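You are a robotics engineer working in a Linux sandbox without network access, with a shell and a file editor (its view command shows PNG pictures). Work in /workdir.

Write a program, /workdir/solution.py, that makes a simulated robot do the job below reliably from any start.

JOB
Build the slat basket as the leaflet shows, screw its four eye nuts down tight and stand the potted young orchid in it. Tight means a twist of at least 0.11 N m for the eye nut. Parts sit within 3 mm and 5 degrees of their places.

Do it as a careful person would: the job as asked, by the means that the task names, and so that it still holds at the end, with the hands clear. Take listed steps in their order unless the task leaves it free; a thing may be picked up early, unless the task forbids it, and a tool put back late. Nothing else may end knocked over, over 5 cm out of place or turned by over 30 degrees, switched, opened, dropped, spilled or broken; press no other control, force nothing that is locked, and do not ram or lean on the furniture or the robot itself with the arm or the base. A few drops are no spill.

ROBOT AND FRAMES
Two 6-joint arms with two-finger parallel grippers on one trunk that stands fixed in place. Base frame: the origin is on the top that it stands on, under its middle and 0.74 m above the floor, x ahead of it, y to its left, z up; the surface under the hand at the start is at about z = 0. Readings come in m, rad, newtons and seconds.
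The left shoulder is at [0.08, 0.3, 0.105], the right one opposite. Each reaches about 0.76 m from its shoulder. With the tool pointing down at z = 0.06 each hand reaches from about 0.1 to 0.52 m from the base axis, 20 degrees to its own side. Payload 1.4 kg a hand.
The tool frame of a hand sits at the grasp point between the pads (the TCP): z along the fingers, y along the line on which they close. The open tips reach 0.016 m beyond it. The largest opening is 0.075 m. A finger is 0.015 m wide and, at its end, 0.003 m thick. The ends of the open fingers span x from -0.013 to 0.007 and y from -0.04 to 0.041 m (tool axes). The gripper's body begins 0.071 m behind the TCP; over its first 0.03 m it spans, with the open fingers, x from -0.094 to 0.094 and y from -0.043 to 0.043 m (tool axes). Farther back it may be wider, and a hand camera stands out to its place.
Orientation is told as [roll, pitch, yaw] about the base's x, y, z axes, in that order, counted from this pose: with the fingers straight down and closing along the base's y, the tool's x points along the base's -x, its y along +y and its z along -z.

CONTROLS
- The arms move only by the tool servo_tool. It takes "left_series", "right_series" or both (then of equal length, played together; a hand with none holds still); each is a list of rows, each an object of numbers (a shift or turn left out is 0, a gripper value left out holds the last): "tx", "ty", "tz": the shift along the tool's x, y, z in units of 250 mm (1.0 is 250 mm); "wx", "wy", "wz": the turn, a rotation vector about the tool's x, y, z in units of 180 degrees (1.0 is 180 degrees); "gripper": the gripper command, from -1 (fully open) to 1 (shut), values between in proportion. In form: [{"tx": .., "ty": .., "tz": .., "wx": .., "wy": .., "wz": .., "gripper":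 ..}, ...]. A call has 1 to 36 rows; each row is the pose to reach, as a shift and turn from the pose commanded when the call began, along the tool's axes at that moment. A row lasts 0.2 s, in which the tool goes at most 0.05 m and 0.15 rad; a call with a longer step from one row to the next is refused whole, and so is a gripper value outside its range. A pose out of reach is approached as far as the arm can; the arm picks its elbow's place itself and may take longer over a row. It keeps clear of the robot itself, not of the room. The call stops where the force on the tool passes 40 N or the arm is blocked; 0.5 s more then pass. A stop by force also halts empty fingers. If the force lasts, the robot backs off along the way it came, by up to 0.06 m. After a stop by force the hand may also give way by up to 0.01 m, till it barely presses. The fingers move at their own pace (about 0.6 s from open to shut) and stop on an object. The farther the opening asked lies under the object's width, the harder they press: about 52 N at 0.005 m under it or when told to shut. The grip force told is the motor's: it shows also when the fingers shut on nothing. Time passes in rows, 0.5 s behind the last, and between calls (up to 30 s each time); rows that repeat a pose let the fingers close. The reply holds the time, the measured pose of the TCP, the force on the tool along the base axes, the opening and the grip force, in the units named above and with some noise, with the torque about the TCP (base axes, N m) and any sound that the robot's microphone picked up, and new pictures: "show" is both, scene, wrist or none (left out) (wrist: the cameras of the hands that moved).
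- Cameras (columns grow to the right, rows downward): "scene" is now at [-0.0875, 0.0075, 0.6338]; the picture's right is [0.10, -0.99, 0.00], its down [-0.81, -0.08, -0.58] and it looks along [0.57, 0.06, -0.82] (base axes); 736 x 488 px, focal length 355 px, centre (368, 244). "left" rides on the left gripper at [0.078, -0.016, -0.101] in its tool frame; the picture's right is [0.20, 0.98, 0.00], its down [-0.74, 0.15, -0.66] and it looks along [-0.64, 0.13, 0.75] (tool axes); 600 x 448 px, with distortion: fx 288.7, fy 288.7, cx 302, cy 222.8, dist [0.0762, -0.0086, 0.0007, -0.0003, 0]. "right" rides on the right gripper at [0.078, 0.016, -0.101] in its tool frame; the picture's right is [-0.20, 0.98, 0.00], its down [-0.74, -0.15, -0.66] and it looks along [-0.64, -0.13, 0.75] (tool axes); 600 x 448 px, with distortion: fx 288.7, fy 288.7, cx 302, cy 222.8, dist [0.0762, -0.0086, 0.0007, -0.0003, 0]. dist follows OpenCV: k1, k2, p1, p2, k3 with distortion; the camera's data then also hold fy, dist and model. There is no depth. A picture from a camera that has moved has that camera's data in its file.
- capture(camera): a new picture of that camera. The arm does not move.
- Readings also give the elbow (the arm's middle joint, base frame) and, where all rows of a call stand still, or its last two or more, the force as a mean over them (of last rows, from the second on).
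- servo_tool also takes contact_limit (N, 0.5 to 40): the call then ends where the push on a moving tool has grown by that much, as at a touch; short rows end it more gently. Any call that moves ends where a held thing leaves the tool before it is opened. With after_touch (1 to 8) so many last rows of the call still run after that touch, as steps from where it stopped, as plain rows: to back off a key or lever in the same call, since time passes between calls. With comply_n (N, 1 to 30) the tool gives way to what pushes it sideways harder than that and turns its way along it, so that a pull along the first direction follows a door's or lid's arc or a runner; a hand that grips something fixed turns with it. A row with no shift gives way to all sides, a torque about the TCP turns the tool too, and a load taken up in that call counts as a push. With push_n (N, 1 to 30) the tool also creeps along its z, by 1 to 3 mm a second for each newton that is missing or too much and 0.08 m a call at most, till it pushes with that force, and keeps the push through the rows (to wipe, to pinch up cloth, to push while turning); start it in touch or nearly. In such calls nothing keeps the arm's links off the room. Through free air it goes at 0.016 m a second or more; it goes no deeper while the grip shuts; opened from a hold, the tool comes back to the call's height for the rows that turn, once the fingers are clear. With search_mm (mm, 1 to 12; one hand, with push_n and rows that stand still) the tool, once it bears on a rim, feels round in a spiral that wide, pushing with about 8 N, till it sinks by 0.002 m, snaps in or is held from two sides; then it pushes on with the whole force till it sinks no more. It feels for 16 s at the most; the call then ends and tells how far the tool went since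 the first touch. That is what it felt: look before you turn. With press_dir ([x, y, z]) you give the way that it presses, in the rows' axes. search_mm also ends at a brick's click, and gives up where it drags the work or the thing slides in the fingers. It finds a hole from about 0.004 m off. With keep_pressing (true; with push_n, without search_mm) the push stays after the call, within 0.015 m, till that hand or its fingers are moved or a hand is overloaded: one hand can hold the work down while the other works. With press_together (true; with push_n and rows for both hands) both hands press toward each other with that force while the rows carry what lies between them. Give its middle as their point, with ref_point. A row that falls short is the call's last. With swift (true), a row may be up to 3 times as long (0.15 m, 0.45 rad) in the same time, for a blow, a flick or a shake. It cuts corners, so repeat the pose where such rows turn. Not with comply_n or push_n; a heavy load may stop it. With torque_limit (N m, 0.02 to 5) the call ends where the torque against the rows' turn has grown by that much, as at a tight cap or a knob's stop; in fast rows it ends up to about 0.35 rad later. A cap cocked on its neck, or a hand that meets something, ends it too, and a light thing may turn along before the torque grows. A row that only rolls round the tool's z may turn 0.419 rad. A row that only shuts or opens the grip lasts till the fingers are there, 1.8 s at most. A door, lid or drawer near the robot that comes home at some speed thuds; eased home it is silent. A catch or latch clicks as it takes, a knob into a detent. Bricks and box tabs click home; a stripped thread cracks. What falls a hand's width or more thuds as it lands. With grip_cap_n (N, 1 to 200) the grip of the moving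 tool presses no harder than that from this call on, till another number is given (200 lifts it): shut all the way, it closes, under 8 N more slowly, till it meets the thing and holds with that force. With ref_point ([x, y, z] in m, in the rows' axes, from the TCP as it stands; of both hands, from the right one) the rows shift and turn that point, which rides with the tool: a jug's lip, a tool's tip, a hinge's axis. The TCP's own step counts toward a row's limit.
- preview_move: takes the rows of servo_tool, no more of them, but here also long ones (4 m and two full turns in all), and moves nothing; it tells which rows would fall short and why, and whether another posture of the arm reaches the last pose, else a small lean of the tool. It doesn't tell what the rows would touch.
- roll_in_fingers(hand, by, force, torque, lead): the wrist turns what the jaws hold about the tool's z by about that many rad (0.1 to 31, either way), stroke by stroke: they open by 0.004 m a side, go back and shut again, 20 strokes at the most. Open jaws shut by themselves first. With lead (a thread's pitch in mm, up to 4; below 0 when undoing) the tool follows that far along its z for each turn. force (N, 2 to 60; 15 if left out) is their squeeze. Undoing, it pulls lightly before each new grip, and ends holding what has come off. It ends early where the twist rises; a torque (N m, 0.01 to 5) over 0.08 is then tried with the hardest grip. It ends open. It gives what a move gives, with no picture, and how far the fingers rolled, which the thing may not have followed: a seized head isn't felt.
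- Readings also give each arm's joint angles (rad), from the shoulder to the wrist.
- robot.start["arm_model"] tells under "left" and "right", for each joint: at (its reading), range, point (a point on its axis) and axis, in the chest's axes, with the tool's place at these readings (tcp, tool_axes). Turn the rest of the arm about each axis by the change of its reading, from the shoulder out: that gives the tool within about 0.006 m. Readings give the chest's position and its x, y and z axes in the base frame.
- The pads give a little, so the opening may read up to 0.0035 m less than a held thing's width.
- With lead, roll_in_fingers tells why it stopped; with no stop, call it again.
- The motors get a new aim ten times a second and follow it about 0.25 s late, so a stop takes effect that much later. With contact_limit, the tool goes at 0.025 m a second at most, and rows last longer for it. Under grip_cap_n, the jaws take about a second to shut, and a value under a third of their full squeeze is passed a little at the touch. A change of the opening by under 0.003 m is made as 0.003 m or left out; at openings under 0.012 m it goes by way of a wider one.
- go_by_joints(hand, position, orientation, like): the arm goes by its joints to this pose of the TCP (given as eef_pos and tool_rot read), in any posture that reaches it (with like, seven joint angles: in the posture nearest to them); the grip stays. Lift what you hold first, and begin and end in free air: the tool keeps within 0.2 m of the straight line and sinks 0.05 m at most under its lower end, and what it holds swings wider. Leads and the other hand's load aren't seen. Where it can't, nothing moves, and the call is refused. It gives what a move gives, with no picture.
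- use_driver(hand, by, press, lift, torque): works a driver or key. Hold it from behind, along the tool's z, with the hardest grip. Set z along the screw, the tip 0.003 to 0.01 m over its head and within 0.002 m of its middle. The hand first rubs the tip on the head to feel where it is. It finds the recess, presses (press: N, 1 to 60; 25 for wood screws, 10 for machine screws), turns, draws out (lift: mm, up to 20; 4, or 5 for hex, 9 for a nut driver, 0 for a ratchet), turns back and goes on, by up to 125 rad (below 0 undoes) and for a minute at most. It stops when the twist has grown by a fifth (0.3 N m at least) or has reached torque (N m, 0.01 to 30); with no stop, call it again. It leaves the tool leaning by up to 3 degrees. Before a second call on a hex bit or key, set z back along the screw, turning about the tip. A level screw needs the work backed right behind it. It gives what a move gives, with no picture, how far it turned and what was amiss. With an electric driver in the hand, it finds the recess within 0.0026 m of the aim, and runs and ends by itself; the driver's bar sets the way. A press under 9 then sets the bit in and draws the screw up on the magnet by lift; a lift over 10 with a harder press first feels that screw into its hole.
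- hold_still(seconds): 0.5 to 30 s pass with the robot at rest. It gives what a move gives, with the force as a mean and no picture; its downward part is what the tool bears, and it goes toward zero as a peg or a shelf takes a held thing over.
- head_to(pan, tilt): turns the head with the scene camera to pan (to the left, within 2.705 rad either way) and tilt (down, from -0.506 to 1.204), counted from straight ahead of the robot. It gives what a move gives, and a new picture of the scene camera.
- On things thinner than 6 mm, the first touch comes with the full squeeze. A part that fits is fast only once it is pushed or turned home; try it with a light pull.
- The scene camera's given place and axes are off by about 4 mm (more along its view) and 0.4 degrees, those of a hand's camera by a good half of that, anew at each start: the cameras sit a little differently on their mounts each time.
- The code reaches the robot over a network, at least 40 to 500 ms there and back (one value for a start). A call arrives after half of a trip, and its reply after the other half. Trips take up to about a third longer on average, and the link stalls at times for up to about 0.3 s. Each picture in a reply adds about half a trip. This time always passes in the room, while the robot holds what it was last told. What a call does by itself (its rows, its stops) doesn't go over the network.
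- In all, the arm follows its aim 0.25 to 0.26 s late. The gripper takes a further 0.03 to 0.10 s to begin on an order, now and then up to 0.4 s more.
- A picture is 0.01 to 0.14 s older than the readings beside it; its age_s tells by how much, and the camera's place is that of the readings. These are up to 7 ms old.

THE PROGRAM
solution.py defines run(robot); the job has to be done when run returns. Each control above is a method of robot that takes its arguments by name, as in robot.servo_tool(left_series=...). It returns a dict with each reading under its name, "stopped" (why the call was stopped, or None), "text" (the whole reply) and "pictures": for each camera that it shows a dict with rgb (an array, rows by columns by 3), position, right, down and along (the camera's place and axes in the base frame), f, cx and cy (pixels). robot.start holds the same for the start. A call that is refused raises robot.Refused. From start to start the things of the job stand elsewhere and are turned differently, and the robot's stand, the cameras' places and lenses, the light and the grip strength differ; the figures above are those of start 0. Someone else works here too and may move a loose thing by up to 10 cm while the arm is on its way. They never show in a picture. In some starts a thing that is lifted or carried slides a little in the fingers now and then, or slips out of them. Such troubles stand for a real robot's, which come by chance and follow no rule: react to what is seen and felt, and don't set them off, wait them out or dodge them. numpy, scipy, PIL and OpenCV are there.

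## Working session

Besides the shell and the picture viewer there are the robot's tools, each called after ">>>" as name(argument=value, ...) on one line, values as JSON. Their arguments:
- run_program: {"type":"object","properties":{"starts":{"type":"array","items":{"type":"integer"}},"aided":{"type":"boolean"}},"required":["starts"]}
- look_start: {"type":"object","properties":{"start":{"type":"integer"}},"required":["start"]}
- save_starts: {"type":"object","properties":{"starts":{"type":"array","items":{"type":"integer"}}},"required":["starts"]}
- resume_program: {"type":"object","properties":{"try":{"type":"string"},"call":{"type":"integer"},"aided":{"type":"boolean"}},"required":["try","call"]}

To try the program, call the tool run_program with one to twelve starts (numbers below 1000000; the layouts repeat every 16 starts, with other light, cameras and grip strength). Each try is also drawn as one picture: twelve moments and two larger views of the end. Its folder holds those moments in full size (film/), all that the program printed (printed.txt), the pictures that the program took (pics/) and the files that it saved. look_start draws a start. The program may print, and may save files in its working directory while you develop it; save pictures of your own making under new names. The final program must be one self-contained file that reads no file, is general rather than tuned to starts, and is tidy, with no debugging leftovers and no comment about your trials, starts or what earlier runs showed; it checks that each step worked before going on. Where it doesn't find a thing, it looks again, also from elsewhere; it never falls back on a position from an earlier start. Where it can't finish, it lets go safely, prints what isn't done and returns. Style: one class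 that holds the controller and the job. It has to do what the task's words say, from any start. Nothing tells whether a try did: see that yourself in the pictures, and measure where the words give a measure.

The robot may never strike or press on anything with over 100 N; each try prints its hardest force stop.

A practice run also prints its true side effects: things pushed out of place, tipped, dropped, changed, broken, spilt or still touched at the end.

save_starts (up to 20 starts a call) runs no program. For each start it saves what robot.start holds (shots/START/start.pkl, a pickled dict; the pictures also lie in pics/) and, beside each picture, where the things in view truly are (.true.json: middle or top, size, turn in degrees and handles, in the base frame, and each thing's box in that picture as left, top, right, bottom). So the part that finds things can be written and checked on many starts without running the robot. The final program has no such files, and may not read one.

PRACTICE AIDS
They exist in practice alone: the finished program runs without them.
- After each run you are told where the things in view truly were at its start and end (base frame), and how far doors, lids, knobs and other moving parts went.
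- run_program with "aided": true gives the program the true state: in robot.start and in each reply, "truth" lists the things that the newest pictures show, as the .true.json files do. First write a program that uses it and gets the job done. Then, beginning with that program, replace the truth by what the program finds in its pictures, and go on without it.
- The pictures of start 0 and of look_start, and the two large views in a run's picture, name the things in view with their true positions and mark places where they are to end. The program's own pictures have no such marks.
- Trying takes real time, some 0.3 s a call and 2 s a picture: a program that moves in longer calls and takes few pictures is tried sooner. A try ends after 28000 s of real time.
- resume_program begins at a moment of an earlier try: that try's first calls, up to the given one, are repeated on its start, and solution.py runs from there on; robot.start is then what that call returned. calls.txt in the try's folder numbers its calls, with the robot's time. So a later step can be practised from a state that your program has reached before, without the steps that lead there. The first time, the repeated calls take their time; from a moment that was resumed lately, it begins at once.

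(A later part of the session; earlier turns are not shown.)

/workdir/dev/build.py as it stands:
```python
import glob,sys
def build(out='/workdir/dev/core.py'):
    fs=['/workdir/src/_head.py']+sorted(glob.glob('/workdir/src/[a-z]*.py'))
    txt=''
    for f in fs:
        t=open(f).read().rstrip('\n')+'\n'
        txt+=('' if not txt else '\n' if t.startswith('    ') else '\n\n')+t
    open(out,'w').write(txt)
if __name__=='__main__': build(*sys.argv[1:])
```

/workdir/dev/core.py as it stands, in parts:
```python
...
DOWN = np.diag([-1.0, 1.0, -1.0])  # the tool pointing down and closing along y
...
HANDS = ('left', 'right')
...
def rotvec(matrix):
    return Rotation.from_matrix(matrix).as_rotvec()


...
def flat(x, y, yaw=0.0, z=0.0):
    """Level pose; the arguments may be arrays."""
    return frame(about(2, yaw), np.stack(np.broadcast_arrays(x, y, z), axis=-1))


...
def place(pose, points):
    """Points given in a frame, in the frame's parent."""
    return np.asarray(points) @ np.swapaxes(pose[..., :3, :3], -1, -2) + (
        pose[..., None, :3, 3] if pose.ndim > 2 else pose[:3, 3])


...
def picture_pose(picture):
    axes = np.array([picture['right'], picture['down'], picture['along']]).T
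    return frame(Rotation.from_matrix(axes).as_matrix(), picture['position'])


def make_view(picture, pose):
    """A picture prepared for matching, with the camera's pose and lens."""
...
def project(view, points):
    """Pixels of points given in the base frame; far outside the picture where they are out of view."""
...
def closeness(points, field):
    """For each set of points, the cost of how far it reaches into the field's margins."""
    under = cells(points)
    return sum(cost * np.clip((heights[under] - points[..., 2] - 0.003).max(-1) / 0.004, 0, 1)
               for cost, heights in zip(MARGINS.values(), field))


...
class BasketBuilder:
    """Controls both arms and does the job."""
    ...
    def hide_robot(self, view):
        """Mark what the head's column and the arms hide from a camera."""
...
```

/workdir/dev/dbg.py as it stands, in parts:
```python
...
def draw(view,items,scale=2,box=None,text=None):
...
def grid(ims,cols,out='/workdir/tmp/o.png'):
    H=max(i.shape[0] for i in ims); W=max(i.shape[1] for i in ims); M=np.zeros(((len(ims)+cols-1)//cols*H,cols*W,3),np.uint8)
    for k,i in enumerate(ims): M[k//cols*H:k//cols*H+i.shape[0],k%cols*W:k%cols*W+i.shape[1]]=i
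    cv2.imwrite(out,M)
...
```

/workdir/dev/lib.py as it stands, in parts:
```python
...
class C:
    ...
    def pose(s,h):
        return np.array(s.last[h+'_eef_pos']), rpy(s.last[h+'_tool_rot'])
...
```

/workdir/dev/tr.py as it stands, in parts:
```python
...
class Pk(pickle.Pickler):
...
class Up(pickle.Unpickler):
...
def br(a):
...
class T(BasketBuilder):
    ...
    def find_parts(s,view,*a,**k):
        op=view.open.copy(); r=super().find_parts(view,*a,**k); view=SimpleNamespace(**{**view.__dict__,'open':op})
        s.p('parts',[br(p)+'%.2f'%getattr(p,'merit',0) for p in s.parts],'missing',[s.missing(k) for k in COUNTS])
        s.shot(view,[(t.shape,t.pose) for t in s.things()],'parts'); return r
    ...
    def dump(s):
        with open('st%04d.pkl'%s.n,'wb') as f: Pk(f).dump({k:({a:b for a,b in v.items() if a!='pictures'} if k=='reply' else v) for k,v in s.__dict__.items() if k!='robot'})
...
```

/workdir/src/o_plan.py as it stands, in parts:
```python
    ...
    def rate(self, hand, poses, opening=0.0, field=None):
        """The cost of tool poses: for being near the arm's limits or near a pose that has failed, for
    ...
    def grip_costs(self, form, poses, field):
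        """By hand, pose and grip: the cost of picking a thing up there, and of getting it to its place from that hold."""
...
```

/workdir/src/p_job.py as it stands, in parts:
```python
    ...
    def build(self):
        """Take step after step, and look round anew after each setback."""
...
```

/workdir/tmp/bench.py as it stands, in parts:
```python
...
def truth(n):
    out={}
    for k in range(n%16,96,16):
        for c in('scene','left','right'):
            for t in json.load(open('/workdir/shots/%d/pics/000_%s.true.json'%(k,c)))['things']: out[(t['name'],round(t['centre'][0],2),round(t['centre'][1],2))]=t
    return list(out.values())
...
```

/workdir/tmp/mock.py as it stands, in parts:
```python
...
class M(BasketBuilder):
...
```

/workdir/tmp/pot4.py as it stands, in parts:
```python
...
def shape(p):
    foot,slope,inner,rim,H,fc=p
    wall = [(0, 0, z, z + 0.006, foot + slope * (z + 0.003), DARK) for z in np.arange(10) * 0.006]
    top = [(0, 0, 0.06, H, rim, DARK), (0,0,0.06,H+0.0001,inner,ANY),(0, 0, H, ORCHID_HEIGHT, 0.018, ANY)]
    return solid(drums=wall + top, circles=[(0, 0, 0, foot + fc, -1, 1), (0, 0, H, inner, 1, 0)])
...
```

```bash
cd /workdir; cat tmp/bench.py; cat tmp/mock.py; cat dev/dbg.py; cat dev/ed.py; nproc
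```

```text
import sys; sys.path.insert(0,'/workdir/dev')
from tr import *
from multiprocessing import Pool
def truth(n):
    out={}
    for k in range(n%16,96,16):
        for c in('scene','left','right'):
            for t in json.load(open('/workdir/shots/%d/pics/000_%s.true.json'%(k,c)))['things']: out[(t['name'],round(t['centre'][0],2),round(t['centre'][1],2))]=t
    return list(out.values())
def one(n):
    r=SimpleNamespace(start=pickle.load(open('/workdir/shots/%d/start.pkl'%n,'rb'))); s=BasketBuilder(r)
    p=r.start['pictures']['scene']; v=make_view(p,picture_pose(p)); s.hide_robot(v); T=truth(n); res=[]
    fl=[t for t in T if 'floor' in t['name']][0]; true=flat(*fl['centre'][:2],np.radians(fl['yaw']))
    for f in sightings(v,FLOOR.patch,ANY,FLOOR_TOP,s.within_reach(),5):
        for q in range(2):
            fit=locate(v,FLOOR.shape,f@flat(0,0,q*np.pi/2),spread(0.01,0.08,0.008,0.001))
            if fit:
                near=apart(fit.pose,true)<0.025; ok=near and abs(wrap(yaw_of(fit.pose)-yaw_of(true),np.pi))<0.1
                res.append(('floor','ok' if ok else 'turned' if near else 'false',fit.edges,fit.colour))
                if ok: s.basket.pose=grounded(fit.pose)
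    if s.basket.pose is None: s.basket.pose=true; res.append(('floor','miss',0,0))
    op=v.open.copy(); core.FOUND=1.0; s.find_parts(v); v.open=op
    for t in T:
        kind=next((k for k in COUNTS if k in t['name']),None)
        if not kind: continue
        P=[p for p in s.parts if p.form.kind==kind and norm(place(p.pose,[0,0,0.0183*(kind=='nut')])[:2]-t['centre'][:2])<0.022]
        if P: res.append((kind,'ok',P[0].merit,0)); s.forget(P[0])
        else:
            pts=place(flat(*t['centre'][:2],np.radians(t['yaw']),t['centre'][2]),np.array(list(itertools.product((-.5,0,.5),repeat=3)))*t['size'])
            if in_sight(v,pts,[(FLOOR.shape,true)]).mean()>0.9: res.append((kind,'miss',*t['centre'][:2]))
    res+=[(p.form.kind,'false',p.merit,0) for p in s.parts]
    return [(n,*x) for x in res]
if __name__=='__main__':
    R=sum(Pool(2).map(one,range(int(sys.argv[1]),int(sys.argv[2]))),[]); pickle.dump(R,open('/workdir/tmp/bench.pkl','wb'))
    for kind in ['floor',*COUNTS]:
        for st in('ok','turned','false','miss'):
            X=sorted((round(r[3]+r[4],2),r[0]) for r in R if r[1]==kind and r[2]==st)
            if X: print(kind,st,len(X),[(r[0],r[3],r[4]) for r in R if r[1]==kind and r[2]==st][:12] if st=='miss' else ' '.join('%.2f#%d'%x for x in (X[:10] if st=='ok' else X[::-1][:10])),'median %.2f'%X[len(X)//2][0])
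import sys; sys.path.insert(0,'/workdir/tmp')
from det import *
import core
class R:
    class Refused(Exception): pass
class M(BasketBuilder):
    t=0; calls=0; pics=0; verbose=False
    def __init__(s,n):
        d=glob.glob('/workdir/runs/02[567]_start%d'%n)[0]; r=Fake(d,n); r.Refused=R.Refused
        s.cmd={}; s.w={h:0.075 for h in HANDS}; s.pic=r.log[2][3]['pictures']['scene']; s.logs=[]; s.worst=0
        super().__init__(r); s.cmd={h:s.arms[h].aim for h in HANDS}; s.n=n
    def read_pose(s,h): return s.cmd[h] if h in s.cmd else super().read_pose(h)
    def opening(s,h): return s.arms[h].load.form.width if s.arms[h].load else s.w[h]
    def call(s,control,**kw):
        s.calls+=1; s.pics+=kw.get('show')=='wrist'
        if control=='head_to': return {'pictures':{'scene':s.pic}}
        for h in HANDS:
            if h+'_series' in kw:
                last=np.eye(4); rows=kw[h+'_series']; assert len(rows)<=36
                for r in rows:
                    T=frame(turn(np.pi*np.array([r['wx'],r['wy'],r['wz']])),0.25*np.array([r['tx'],r['ty'],r['tz']])); e=offset(last,T); last=T
                    k=3 if kw.get('swift') else 1
                    assert norm(e[3:])<=0.05*k and norm(e[:3])<=(0.419 if 'push_n' in kw else 0.15*k),(e,kw.keys())
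                    m=inverse(s.arms[h],s.cmd[h]@T)[1]
                    if m<0.0: s.logs.append('LIMIT%.2f'%m)
                    if 'gripper' in r: s.w[h]=(1-r['gripper'])*0.0375
                s.cmd[h]=s.cmd[h]@T; s.t+=0.2*len(rows)+0.8
        tight='push_n' in kw and 'torque_limit' not in kw
        s.strokes=getattr(s,'strokes',0)+('torque_limit' in kw)
        s.reply={'stopped':'x' if 'torque_limit' in kw and s.strokes%13==0 else None,'text':'','left_wrist_torque':[0,0,0.3*tight],'right_wrist_torque':[0,0,0.3*tight]}; return s.reply
    def look(s,h): return SimpleNamespace(hand=h,tool=s.tool(h))
    def sight(s,v,thing,*a): return SimpleNamespace(pose=thing.pose)
    def sight_load(s,v): return True
    def learn_errors(s,v,f): s.arms[v.hand].sightings.append(0)
    def search(s,h): s.logs.append('search')
    def survey(s):
        f='/workdir/tmp/surv%d.pkl'%s.n
        if s.basket.pose is not None: raise RuntimeError('second survey '+' '.join(s.logs))
        if os.path.exists(f):
            for h in HANDS: s.park(h)
            s.basket.pose,P,s.fixtures=pickle.load(open(f,'rb')); s.parts=[SimpleNamespace(form=FORMS[k][i],shape=FORMS[k][i].shape,pose=p) for k,i,p in P]
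        else:
            super().survey(); pickle.dump((s.basket.pose,[(p.form.kind,[f is p.form for f in FORMS[p.form.kind]].index(True),p.pose) for p in s.parts],s.fixtures),open(f,'wb'))
        for k in COUNTS:
            if s.missing(k): s.logs.append('missing '+k)
    def arrive(s,h,rows,**kw):
        if 'after' in kw and s.basket.pose is not None:
            a=inverse(s.arms[h],np.array(rows))[0]; c=s.crowding(h,a,s.opening(h),s.field(),s.arms[h].load)
            if c[2:].max(initial=0)>6: s.logs.append('CROWD%.0f@%d/%d'%(c[2:].max(),c[2:].argmax()+2,len(c))); s.verbose and print(h,[(tuple((r[:3,3]*1000).round().astype(int).tolist()),int(k)) for r,k in zip(rows,c)],[(p.form.kind,(p.pose[:2,3]*1000).round()) for p in s.things()])
        super().arrive(h,rows,**kw)
    def choose_grip(s,things):
        h,t,g=super().choose_grip(things); c=s.grip_costs(t.form,t.pose[None],s.field(s.things(but=t)))[HANDS.index(h),0,g]
        if s.arms[h].calibrated: s.logs.append('%s:%s%s%.1f'%(h[0].upper(),t.form.kind[0],'~' if t.form.becomes else '',c)+('' if t.form.fit[g] else '*'))
        return h,t,g
    def put_down(s,h):
        p=s.arms[h].load; super().put_down(h); s.logs.append('v(%.2f,%.2f)'%tuple(p.pose[:2,3]))
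    def choose_site(s):
        t0=time.time(); S=super().choose_site(); s.logs.append('site(%.2f,%.2f,%.0f;%.1fs)'%(*S[:2,3],np.degrees(yaw_of(S)),time.time()-t0)); return S
    def onto_rods(s,h,pose,holes,entered,tries): return super().onto_rods(h,pose,holes,0.09,tries)
    def turned_over(s,v,t): return False
    def screw(s,h,a): s.arms[h].load=None; s.w[h]=0.038
    def stand_orchid(s,*a):
        old=core.locate; core.locate=lambda v,sh,g,*a:SimpleNamespace(pose=g)
        try: super().stand_orchid(*a)
        finally: core.locate=old
if __name__=='__main__':
  for n in map(int,sys.argv[1:]):
    t0=time.time(); s=M(n)
    try: s.build()
    except RuntimeError as e: print('FAIL')
    print(n,'cpu %.0f sim %.0f calls %d pics %d'%(time.time()-t0,s.t,s.calls,s.pics),' '.join(s.logs))
import os; os.environ.setdefault('OMP_NUM_THREADS','1'); os.environ.setdefault('OPENBLAS_NUM_THREADS','1')
from core import *
import json, pickle
np.set_printoptions(suppress=True,linewidth=170,precision=4)
def load(f):
    d=json.load(open(f[:-4]+'.json')); d['rgb']=cv2.imread(f)[:,:,::-1].copy(); return d
def draw(view,items,scale=2,box=None,text=None):
    im=cv2.resize(np.clip(view.rgb[:,:,::-1],0,255).astype(np.uint8),None,fx=scale,fy=scale,interpolation=cv2.INTER_CUBIC)
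    cs,_=cv2.findContours(cv2.resize(view.open,None,fx=scale,fy=scale,interpolation=cv2.INTER_NEAREST),cv2.RETR_LIST,cv2.CHAIN_APPROX_SIMPLE); cv2.drawContours(im,cs,-1,(255,128,0),1)
    for k,(shape,pose) in enumerate(items):
        P=place(pose,outline(shape,place(inv(pose),view.pose[:3,3]))[0])
        if len(P)==0: continue
        P=P[in_sight(view,P)] 
        for u in project(view,P): cv2.circle(im,tuple(np.round((u+0.5)*scale-0.5).astype(int)),1,[(255,0,255),(255,255,0),(0,0,255)][k%3],-1)
    if box is not None:
        x,y,w,h=[int(v*scale) for v in box]; im=cv2.copyMakeBorder(im,h,h,w,w,0)[y+h:y+2*h,x+w:x+2*w].copy()
    if text: cv2.putText(im,text,(4,14),0,0.45,(0,255,255),1)
    return im
def grid(ims,cols,out='/workdir/tmp/o.png'):
    H=max(i.shape[0] for i in ims); W=max(i.shape[1] for i in ims); M=np.zeros(((len(ims)+cols-1)//cols*H,cols*W,3),np.uint8)
    for k,i in enumerate(ims): M[k//cols*H:k//cols*H+i.shape[0],k%cols*W:k%cols*W+i.shape[1]]=i
    cv2.imwrite(out,M)
def show(fit): return 'none' if fit is None else 'n%d e%.2f c%.2f s%.1f'%(fit.count,fit.edges,fit.colour,fit.surprise)
def sub(p,a,b):
    s=open('/workdir/'+p).read(); assert s.count(a)==1,(p,s.count(a),a); open('/workdir/'+p,'w').write(s.replace(a,b))
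def fn(p,name,new):
    """Replace a function or method (up to the next def/section at the same or lower depth)."""
    import re
    s=open('/workdir/'+p).read(); m=re.search(r'^( *)def %s\('%name,s,re.M); assert m,name
    e=re.search(r'^ {0,%d}(def |# ---|class |[A-Z_]+ = )'%len(m.group(1)),s[m.end():],re.M); j=m.end()+e.start() if e else len(s)
    old=s[m.start():j]; tail=old[len(old.rstrip('\n')):]
    open('/workdir/'+p,'w').write(s[:m.start()]+(new.strip('\n')+tail if new.strip() else '')+s[j:])
2
```

```bash
cd /workdir/dev; python3 build.py; (timeout 560 python3 ../tmp/mock.py 0 1 2 3 4 5 6 7 > ../tmp/m1.txt 2>&1 &) ; timeout 560 python3 ../tmp/mock.py 8 9 10 11 12 13 14 15 > ../tmp/m2.txt 2>&1; sleep 20; grep -v "basket is built" ../tmp/m1.txt ../tmp/m2.txt -h | cut -c1-520
```

```text
Setback: a part is not to be found.
FAIL
0 cpu 31 sim 239 calls 112 pics 47 search search missing pale slat site(0.25,0.12,0;17.0s) L:d0.4 v(0.32,0.35) L:f0.5 L:d0.4 L:d0.8 R:p0.7 R:p6.7 v(0.12,-0.09) L:p0.7 L:d1.4 L:d9.0
Setback: a part is not to be found.
FAIL
1 cpu 22 sim 198 calls 93 pics 38 search search missing pale slat site(0.20,-0.00,162;13.4s) L:d0.4 L:d1.0 R:p0.6 R:p0.9 L:d0.8 L:d1.4 R:p2.1
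Setback: a part is not to be found.
FAIL
2 cpu 27 sim 204 calls 102 pics 44 search search missing pale slat site(0.23,-0.06,75;16.8s) R:d0.4 v(0.45,-0.30) R:f0.5 R:d0.4 R:d0.6 R:p0.4 L:p1.9 CROWD8@6/8 L:d0.4 L:d1.4
Setback: there is no room for the nut.
Setback: there is no room for the nut.
Setback: there is no room for the nut.
Setback: there is no room for the nut.
Setback: there is no room for the nut.
Setback: there is no room for the nut.
Setback: there is no room for the nut.
Setback: there is no room for the nut.
Setback: there is no room for the nut.
Setback: there is no room for the nut.
Setback: there is no room for the nut.
Setback: there is no room for the nut.
Setback: there is no room for the nut.
Setback: there is no room for the nut.
Setback: there is no room for the nut.
Setback: there is no room for the nut.
Setback: there is no room for the nut.
Not done: 1 x orchid to put in, 1 x nut to put in.
3 cpu 33 sim 457 calls 219 pics 87 site(0.22,0.00,75;15.7s) L:d0.4 v(0.33,0.18) L:f0.7 L:d0.4 L:d0.9 R:p0.4 R:p0.4 L:d0.8 L:d2.0 R:p1.8 R:p0.8 L:n~7.7 v(0.34,0.11) L:n0.7 R:n~12.5* v(0.36,-0.21) R:n~6.4 v(0.43,-0.32) R:n0.7 R:n~13.4* v(0.26,-0.13) R:n~6.4 v(0.38,-0.32) R:n1.0 R:n~14.1*
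Setback: there is no way to grip the dark slat.
FAIL
4 cpu 38 sim 159 calls 71 pics 33 search search missing dark slat site(0.26,-0.12,30;26.9s) L:f0.8 L:d0.4 L:d0.5 R:p0.6 R:p1.6
5 cpu 52 sim 553 calls 261 pics 106 site(0.22,0.06,105;26.8s) L:n~13.3* CROWD16@7/9 v(0.41,0.07) R:f0.8 R:d0.7 L:d0.6 L:p0.5 L:p0.5 L:d0.5 L:d1.1 L:p0.8 R:p7.0* v(0.47,-0.07) R:p0.5 L:n~6.7 v(0.42,0.19) L:n0.7 L:n~7.4 v(0.42,0.34) L:n0.7 R:n~12.5* v(0.31,-0.34) R:n~6.4 v(0.32,-0.16) R:n0.7 R:n~12.3* v(0.27,-0.19) R:n~6.5 v(0.35,0.21) L:n1.2 R:o0.8 CROWD6@10/12
Setback: a part is not to be found.
FAIL
6 cpu 27 sim 266 calls 123 pics 51 search search missing pale slat site(0.25,0.09,135;17.8s) R:d0.4 v(0.10,-0.53) R:f0.5 R:d0.4 R:d0.6 R:p0.5 R:p6.4 v(0.38,-0.13) L:p0.5 L:d0.7 L:d1.1 R:p2.5
7 cpu 46 sim 542 calls 258 pics 103 site(0.23,0.09,105;23.5s) R:d0.5 v(0.28,-0.14) R:f0.4 R:d0.4 L:d0.5 R:p0.8 R:p0.5 L:d0.9 L:d9.0 R:p0.8 R:p1.6 R:n~7.5 v(0.33,-0.22) R:n0.9 R:n~12.2* v(0.35,-0.26) R:n~6.4 v(0.40,0.11) L:n1.1 R:n~13.0* v(0.32,-0.17) R:n~6.5 v(0.40,0.11) L:n1.1 L:n~13.7* v(0.46,0.21) L:n~6.4 v(0.36,0.34) L:n0.8 L:o0.6
8 cpu 35 sim 557 calls 259 pics 103 site(0.26,-0.03,105;17.6s) L:f0.4 L:d0.9 R:d3.3 CROWD8@8/14 CROWD8@3/14 R:p0.9 R:p1.5 L:d2.2 L:d7.2* CROWD68@10/44 v(0.27,0.18) R:d0.8 L:p2.2 R:p4.9 L:n~9.4 v(0.35,0.23) L:n0.7 L:n~12.4* v(0.33,0.29) L:n~6.5 v(0.43,0.21) L:n1.0 L:n~12.6* v(0.32,0.16) L:n~6.4 v(0.29,-0.27) R:n0.9 R:n~13.6* v(0.35,-0.28) R:n~6.4 v(0.42,-0.39) R:n1.4 R:o0.9
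9 cpu 30 sim 623 calls 281 pics 112 site(0.22,-0.09,60;14.9s) R:p1.5 v(0.49,-0.21) L:f0.5 L:d1.3 L:d2.1 L:p0.4 R:p0.4 L:d6.8* v(0.32,0.20) L:d0.5 L:d15.0 v(0.31,0.39) L:d1.0 R:p0.8 R:p1.6 L:n~8.4 v(0.33,0.03) L:n0.9 L:n~13.3* v(0.34,0.19) L:n~6.4 v(0.39,-0.12) R:n1.1 R:n~13.3* v(0.38,-0.04) R:n~6.4 v(0.47,-0.17) R:n1.1 L:n~13.7* v(0.32,0.23) L:n~6.4 v(0.39,-0.12) R:n1.1 R:o0.5 CROWD6@22/24
Setback: there is no room for the nut.
Setback: there is no room for the nut.
Setback: there is no room for the nut.
Setback: there is no room for the nut.
Setback: there is no room for the nut.
Setback: there is no room for the nut.
Setback: there is no room for the nut.
Setback: there is no room for the nut.
Setback: there is no room for the nut.
Setback: there is no room for the nut.
Setback: there is no room for the nut.
Setback: there is no room for the nut.
Setback: there is no room for the nut.
Setback: there is no room for the nut.
Setback: there is no room for the nut.
Setback: there is no room for the nut.
Setback: there is no room for the nut.
Not done: 1 x orchid to put in, 2 x nut to put in.
10 cpu 26 sim 368 calls 178 pics 72 site(0.23,-0.09,60;13.2s) R:f0.4 R:d0.6 L:d0.5 R:p0.7 R:p0.5 L:d0.9 L:d1.0 R:p1.1 R:p1.4 R:n~7.5 v(0.33,-0.27) R:n0.6 R:n~12.2* v(0.32,0.06) R:n~6.4 v(0.44,-0.03) R:n1.0 R:n~12.9*
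Setback: there is no room for the nut.
Setback: there is no room for the nut.
Setback: there is no room for the nut.
Setback: there is no room for the nut.
Setback: there is no room for the nut.
Setback: there is no room for the nut.
Setback: there is no room for the nut.
Setback: there is no room for the nut.
Setback: there is no room for the nut.
Setback: there is no room for the nut.
Setback: there is no room for the nut.
Setback: there is no room for the nut.
Setback: there is no room for the nut.
Setback: there is no room for the nut.
Setback: there is no room for the nut.
Setback: there is no room for the nut.
Setback: there is no room for the nut.
Not done: 1 x orchid to put in, 2 x nut to put in.
11 cpu 35 sim 381 calls 187 pics 75 site(0.23,-0.03,90;19.8s) L:p0.8 v(0.45,0.21) L:f0.4 L:d0.6 L:d0.9 L:p0.4 R:p0.5 L:d0.7 L:d6.6 L:p1.2 R:p1.4 L:n~6.7 v(0.37,0.22) L:n0.7 L:n~12.2* v(0.32,0.29) L:n~6.4 v(0.40,0.18) L:n1.0 L:n~12.8*
12 cpu 53 sim 538 calls 257 pics 103 site(0.23,0.09,105;28.9s) R:d0.8 v(0.42,-0.33) R:n~6.6 v(0.29,0.29) R:f0.4 R:d0.4 L:d0.6 L:p0.4 L:p0.8 L:d1.4 L:d1.6 R:p0.8 R:p1.0 L:n0.9 L:n~12.2* v(0.32,0.36) L:n~6.4 v(0.42,0.22) L:n0.7 L:n~12.4* v(0.39,0.06) L:n~6.4 v(0.41,0.23) L:n0.7 R:n~12.6* v(0.37,-0.22) R:n~6.4 v(0.29,-0.08) L:n1.3 R:o1.0 CROWD6@10/12
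Setback: the basket is not to be seen.
Setback: the basket is not to be seen.
Setback: the basket is not to be seen.
Setback: the basket is not to be seen.
Setback: the basket is not to be seen.
Setback: the basket is not to be seen.
Setback: the basket is not to be seen.
Setback: the basket is not to be seen.
Setback: the basket is not to be seen.
Setback: the basket is not to be seen.
Setback: the basket is not to be seen.
Setback: the basket is not to be seen.
Setback: the basket is not to be seen.
Setback: the basket is not to be seen.
Not done: 1 x orchid to put in, 4 x dark slat to put in, 4 x pale slat to put in, 4 x nut to put in.
13 cpu 184 sim 6 calls 44 pics 0 
Not done: 1 x orchid to put in, 3 x dark slat to put in, 4 x pale slat to put in, 4 x nut to put in.
14 cpu 46 sim 330 calls 175 pics 66 site(0.23,-0.09,75;24.1s) R:n~12.2* v(0.18,-0.49) L:f0.4 L:d0.4 L:d6.2 v(0.27,0.18) L:d6.2 v(0.38,0.24) L:d6.2 v(0.27,0.20) L:d6.2 v(0.38,0.24) L:d6.2 v(0.27,0.20) L:d6.2 v(0.38,0.24) L:d6.2 v(0.27,0.20) L:d6.2 v(0.38,0.24) L:d6.2 v(0.27,0.20) L:d6.2 v(0.38,0.24) L:d6.2 v(0.27,0.20) L:d6.2 v(0.38,0.24) L:d6.2 v(0.27,0.20) L:d6.2 v(0.38,0.24)
15 cpu 49 sim 526 calls 242 pics 97 site(0.26,-0.09,75;28.2s) L:n~7.4 v(0.10,0.54) L:f0.4 L:d0.5 R:d1.3 R:p0.5 R:p0.6 L:d0.8 L:d1.2 R:p1.1 R:p1.8 L:n1.4 R:n~6.7 v(0.42,-0.33) R:n0.7 R:n~13.3* v(0.16,0.14) R:n~6.4 v(0.42,-0.29) R:n0.7 R:n~13.3* v(0.21,0.08) L:n~6.7 v(0.39,0.05) R:n2.0 R:o0.6
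```

```bash
cd /workdir; cat tmp/det.py | head -40; cat > tmp/m3.py <<'E'
import sys; sys.path.insert(0,'/workdir/tmp')
from mock import *
from tr import Pk,Up,ps,br
n=int(sys.argv[1]); s=M(n)
old=s.attempt
def att(action,*a):
    try: action(*a)
    except Setback as e:
        print('SETBACK',e,' '.join(s.logs)); d={k:v for k,v in s.__dict__.items() if k not in('robot','attempt')}
        Pk(open('/workdir/tmp/ms%d.pkl'%n,'wb')).dump(d); sys.exit()
    if s.idle>4:
        d={k:v for k,v in s.__dict__.items() if k not in('robot','attempt')}
        Pk(open('/workdir/tmp/ms%d.pkl'%n,'wb')).dump(d); print('IDLE'); sys.exit()
    return True
s.attempt=att; s.build()
E
cd dev; (python3 ../tmp/m3.py 3; python3 ../tmp/m3.py 4) & (python3 ../tmp/m3.py 14; python3 ../tmp/m3.py 10); wait
```

```text
import sys; sys.path.insert(0,'/workdir/dev')
from exp import *
import glob
class Fake:
    def __init__(s,d,n):
        s.start=pickle.load(open('/workdir/shots/%d/start.pkl'%n,'rb')); s.log=readlog(d+'/log.pkl')
def truth(n):
    out={}
    for k in range(n%16,56,16):
        for c in('scene','left','right'):
            for t in json.load(open('/workdir/shots/%d/pics/000_%s.true.json'%(k,c)))['things']: out[(t['name'],round(t['centre'][0],2),round(t['centre'][1],2))]=t
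    return list(out.values())
def setup(n):
    d=glob.glob('/workdir/runs/02[567]_start%d'%n)[0]; r=Fake(d,n); s=BasketBuilder(r); s.reply=r.log[2][3]
    p=s.reply['pictures']['scene']; v=make_view(p,picture_pose(p)); s.hide_robot(v)
    T=truth(n); T+=[t for t in s.reply['truth'] if not any(u['name']==t['name'] and norm(np.subtract(u['centre'],t['centre']))<0.005 for u in T)]
    return s,v,T
if __name__=='__main__':
  ims=[]
  for n in map(int,sys.argv[1:]):
    s,v,T=setup(n); t0=time.time(); doubt=spread(0.007,0.007,0.004,0.004); op=v.open.copy()
    s.basket.pose=s.find_basket(v,doubt); t1=time.time(); s.find_parts(v,doubt); t2=time.time()
    s.fixtures=fixtures(v)
    line=[]
    for th in [s.basket]+s.parts:
        key={'floor':'floor','nut':'eye nut'}.get(th.form.kind,th.form.kind); c=place(th.pose,[0,0,0.0183 if 'nut' in key else 0])
        t=min([t for t in T if key in t['name']],key=lambda t:norm(c[:2]-t['centre'][:2])); e=norm(c[:2]-t['centre'][:2])*1000
        dy=np.degrees(wrap(yaw_of(th.pose)-np.radians(t['yaw']),th.form.period)) if th.form.period else 0
        odd=key!='floor' and FORMS[th.form.kind].index(th.form)!=(1 if 'nut' in key else 0) if key not in('floor',) and len(FORMS[th.form.kind])>1 and 0 else (key!='floor' and th.form is not FORMS[th.form.kind][1 if 'nut' in key else 0])
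        line.append('%s%s %.0f/%.0f/%.2f'%('!' if e>15 or abs(dy)>12 or odd else '',key[0] if key!='eye nut' else 'n',e,dy,getattr(th,'merit',0)))
    print(n,'t %.1f %.1f'%(t1-t0,t2-t1),'missing',[s.missing(k) for k in COUNTS],' | '.join(line))
    v.open=op; ims.append(draw(v,s.others(),scale=1))
    ims.append(cv2.resize(cv2.applyColorMap((np.clip(s.fixtures/0.2,0,1)*255).astype(np.uint8)[::-1,::-1],cv2.COLORMAP_JET),(736,488)))
  grid(ims[:8],2)
IDLE
SETBACK there is no room for the nut site(0.22,0.00,75;27.7s) L:d0.4 v(0.33,0.18) L:f0.7 L:d0.4 L:d0.9 R:p0.4 R:p0.4 L:d0.8 L:d2.0 R:p1.8 R:p0.8 L:n~7.7 v(0.34,0.11) L:n0.7 R:n~12.5* v(0.36,-0.21) R:n~6.4 v(0.43,-0.32) R:n0.7 R:n~13.4* v(0.26,-0.13) R:n~6.4 v(0.38,-0.32) R:n1.0 R:n~14.1*
SETBACK there is no room for the nut site(0.23,-0.09,60;19.9s) R:f0.4 R:d0.6 L:d0.5 R:p0.7 R:p0.5 L:d0.9 L:d1.0 R:p1.1 R:p1.4 R:n~7.5 v(0.33,-0.27) R:n0.6 R:n~12.2* v(0.32,0.06) R:n~6.4 v(0.44,-0.03) R:n1.0 R:n~12.9*
SETBACK there is no way to grip the dark slat missing dark slat site(0.26,-0.12,30;24.8s) L:f0.8 L:d0.4 L:d0.5 R:p0.6 R:p1.6
```

```bash
cd /workdir; cat > tmp/m4.py <<'E'
import sys; sys.path.insert(0,'/workdir/tmp')
from mock import *
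from tr import Pk,Up,ps,br
def ld(n):
    s=M.__new__(M); s.__dict__.update(Up(open('/workdir/tmp/ms%d.pkl'%n,'rb')).load()); return s
def fmap(s,f=None):
    f=s.field()[0] if f is None else f
    im=cv2.applyColorMap((np.clip(f/0.15,0,1)*255).astype(np.uint8)[::-1,::-1],cv2.COLORMAP_JET)[60:260,50:400]
    return cv2.resize(im,None,fx=2,fy=2,interpolation=cv2.INTER_NEAREST)
if __name__=='__main__':
    ims=[]
    for n in (3,4,14,10):
        s=ld(n); ims.append(fmap(s)); print(n,br(s.basket),[br(p) for p in s.parts])
        for h in HANDS:
            load=s.arms[h].load
            if load:
                print(' load',h,br(load),load.grip,load.form.costs[load.grip], np.degrees(rotvec((load.pose@inv(load.held))[:3,:3]@DOWN)))
                field=s.field(extra=[(BUILT,s.site)]); rng=np.random.default_rng(0); form=load.form
                feet = flat(*rng.uniform((0.05, -0.55, 0), (0.55, 0.55, 2 * np.pi), (4000, 3)).T)
                costs = 2 * closeness(place(feet @ form.rest, np.vstack(form.shape.pieces)), field); print(np.percentile(costs,[0,10,50]))
                tools = feet[:, None] @ form.rest[None] @ inv(load.held)
                print(np.sort(s.rate(h, tools, load.form.opening, field)[:,0])[:5], np.sort(s.rate(h, tools)[:,0])[:5])
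                r=s.rate(h, tools, load.form.opening, field)[:,0]; few=np.argsort(r)[:200]
                print(np.sort(s.grip_costs(form, feet[few] @ form.rest, field).min((0, 2)))[:5])
    grid(ims,2)
E
cd dev; python3 ../tmp/m4.py
```

```text
3 floor(215.0,-0.0,0.0 y-105 t0) ['orchid(226.8,-327.2,0.0 y-0 t0)']
 load right nut~(205.9,109.3,10.1 y-130 t77) 15 0.5235987755982989 [-27.988   -0.7974 139.3293]
[0. 0. 0.]
[45.7514 45.7525 45.7579 45.7598 45.7621] [0.1027 0.1028 0.1038 0.104  0.1043]
[6.3522 6.3552 6.3571 6.3603 6.3607]
4 floor(260.0,-120.0,0.0 y30 t0) ['orchid(326.3,-225.4,0.0 y0 t0)', 'dark slat(499.5,335.8,7.5 y99 t0)', 'pale slat(108.1,-113.1,7.5 y140 t0)', 'pale slat(439.6,-223.6,7.5 y113 t0)', 'nut~(234.2,123.0,10.1 y-140 t77)', 'nut~(247.3,450.5,10.1 y-160 t77)', 'nut~(197.8,203.0,10.1 y-150 t77)', 'nut~(159.2,145.5,10.1 y-60 t77)']
14 floor(230.0,-90.0,0.0 y75 t0) ['orchid(172.7,-210.2,0.0 y-0 t0)', 'dark slat(162.6,156.2,7.5 y128 t0)', 'dark slat(458.2,132.0,7.5 y85 t0)', 'pale slat(336.4,-389.3,7.5 y22 t0)', 'pale slat(354.6,-266.9,7.5 y102 t0)', 'pale slat(495.0,-152.7,7.5 y87 t0)', 'pale slat(514.1,-424.3,7.5 y24 t0)', 'nut~(505.5,-326.2,10.1 y50 t77)', 'nut~(455.7,251.1,10.1 y-140 t77)', 'nut~(258.3,-202.2,10.1 y50 t77)', 'nut~(176.2,-486.4,10.1 y-64 t77)', 'dark slat(383.6,237.4,7.5 y92 t0)']
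10 floor(230.0,-90.0,0.0 y60 t0) ['orchid(391.7,-519.3,0.0 y0 t0)', 'nut~(559.5,-309.6,10.1 y100 t77)']
 load right nut~(282.5,-205.9,10.1 y90 t77) 16 0.5235987755982989 [ 7.9186 19.9674 -1.3963]
[0. 0. 0.]
[45.7506 45.7508 45.7514 45.7534 45.7542] [0.1013 0.1022 0.1024 0.1025 0.1027]
[6.3488 6.3495 6.3522 6.3552 6.357 ]
```

View /workdir/tmp/o.png

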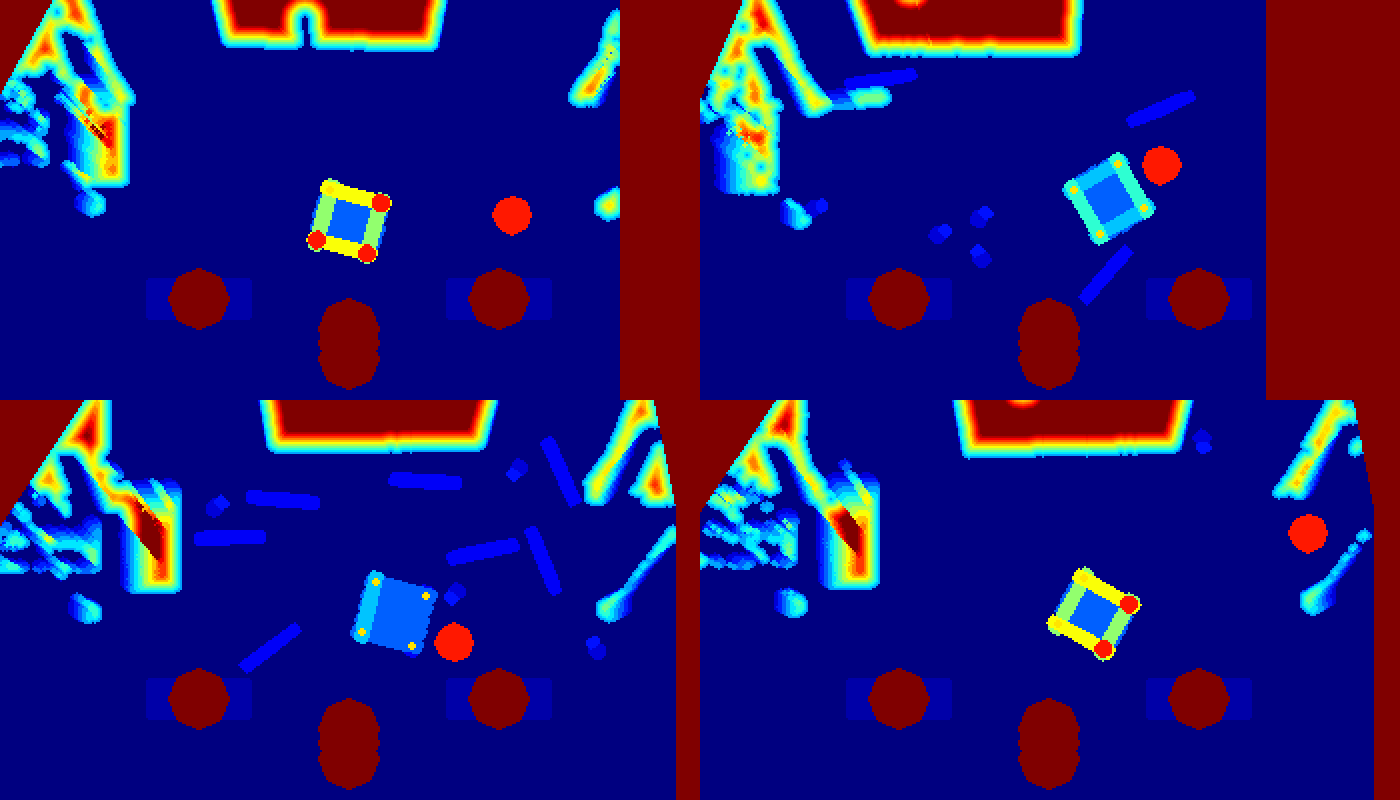

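```bash
cd /workdir; cat > tmp/b2.py <<'E'
import sys; sys.path.insert(0,'/workdir/tmp')
from bench import *
R=pickle.load(open('/workdir/tmp/bench.pkl','rb'))
print([(r[0],r[1][0],round(r[3],2)) for r in R if r[2]=='false' and r[1]!='floor' and r[3]>1.4])
print([(r[0],r[1][0],r[3],r[4]) for r in R if r[2]=='miss'])
ims=[]
for n in map(int,sys.argv[1:]):
    r=SimpleNamespace(start=pickle.load(open('/workdir/shots/%d/start.pkl'%n,'rb'))); s=BasketBuilder(r)
    p=r.start['pictures']['scene']; v=make_view(p,picture_pose(p)); s.hide_robot(v); T=truth(n)
    fl=[t for t in T if 'floor' in t['name']][0]; s.basket.pose=flat(*fl['centre'][:2],np.radians(fl['yaw']))
    op=v.open.copy(); core.FOUND=1.3; s.find_parts(v); v.open=op
    im=draw(v,[(t.shape,t.pose) for t in s.parts],scale=1.3,text=str(n))
    for t in s.parts: cv2.putText(im,'%s%.2f'%(t.form.kind[0],t.merit),tuple((1.3*project(v,t.pose[:3,3])+[5,-8]).astype(int)),0,0.45,(255,255,255),1)
    ims.append(im[100:560,60:900])
grid(ims,2)
E
cd dev; python3 ../tmp/b2.py 0 16
```

```text
[(2, 'p', np.float64(1.44)), (16, 'p', np.float64(1.47)), (18, 'p', np.float64(1.43)), (18, 'p', np.float64(1.41)), (19, 'p', np.float64(1.79)), (22, 'p', np.float64(1.46)), (30, 'p', np.float64(1.43)), (32, 'p', np.float64(1.55)), (32, 'p', np.float64(1.54)), (46, 'p', np.float64(1.47)), (50, 'p', np.float64(1.46)), (50, 'n', np.float32(1.51)), (54, 'p', np.float64(1.41)), (59, 'n', np.float32(1.43)), (62, 'p', np.float64(1.4)), (66, 'p', np.float64(1.42)), (66, 'n', np.float32(1.46)), (70, 'p', np.float64(1.45)), (78, 'p', np.float64(1.44)), (80, 'p', np.float64(1.42)), (82, 'p', np.float64(1.48)), (82, 'p', np.float64(1.46)), (86, 'p', np.float64(1.43)), (87, 'p', np.float64(1.54)), (87, 'n', np.float32(1.53)), (89, 'n', np.float32(1.63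)), (94, 'p', np.float64(1.46))]
[(0, 'p', 0.43, -0.075), (1, 'p', 0.464, -0.088), (15, 'd', 0.525, 0.267), (16, 'p', 0.373, -0.075), (16, 'p', 0.43, -0.075), (19, 'p', 0.493, -0.147), (31, 'd', 0.525, 0.267), (32, 'p', 0.373, -0.075), (32, 'p', 0.43, -0.075), (48, 'p', 0.43, -0.075), (57, 'd', 0.463, 0.366), (63, 'd', 0.525, 0.267), (64, 'p', 0.373, -0.075), (79, 'd', 0.525, 0.267), (80, 'p', 0.373, -0.075), (80, 'p', 0.43, -0.075), (89, 'n', 0.455, 0.134), (90, 'f', 0, 0), (95, 'd', 0.525, 0.267)]
```

```bash
cd /workdir/dev; python3 ../tmp/b2.py 32 19 82 87 89 15 >/dev/null
```

```text
(no output)
```

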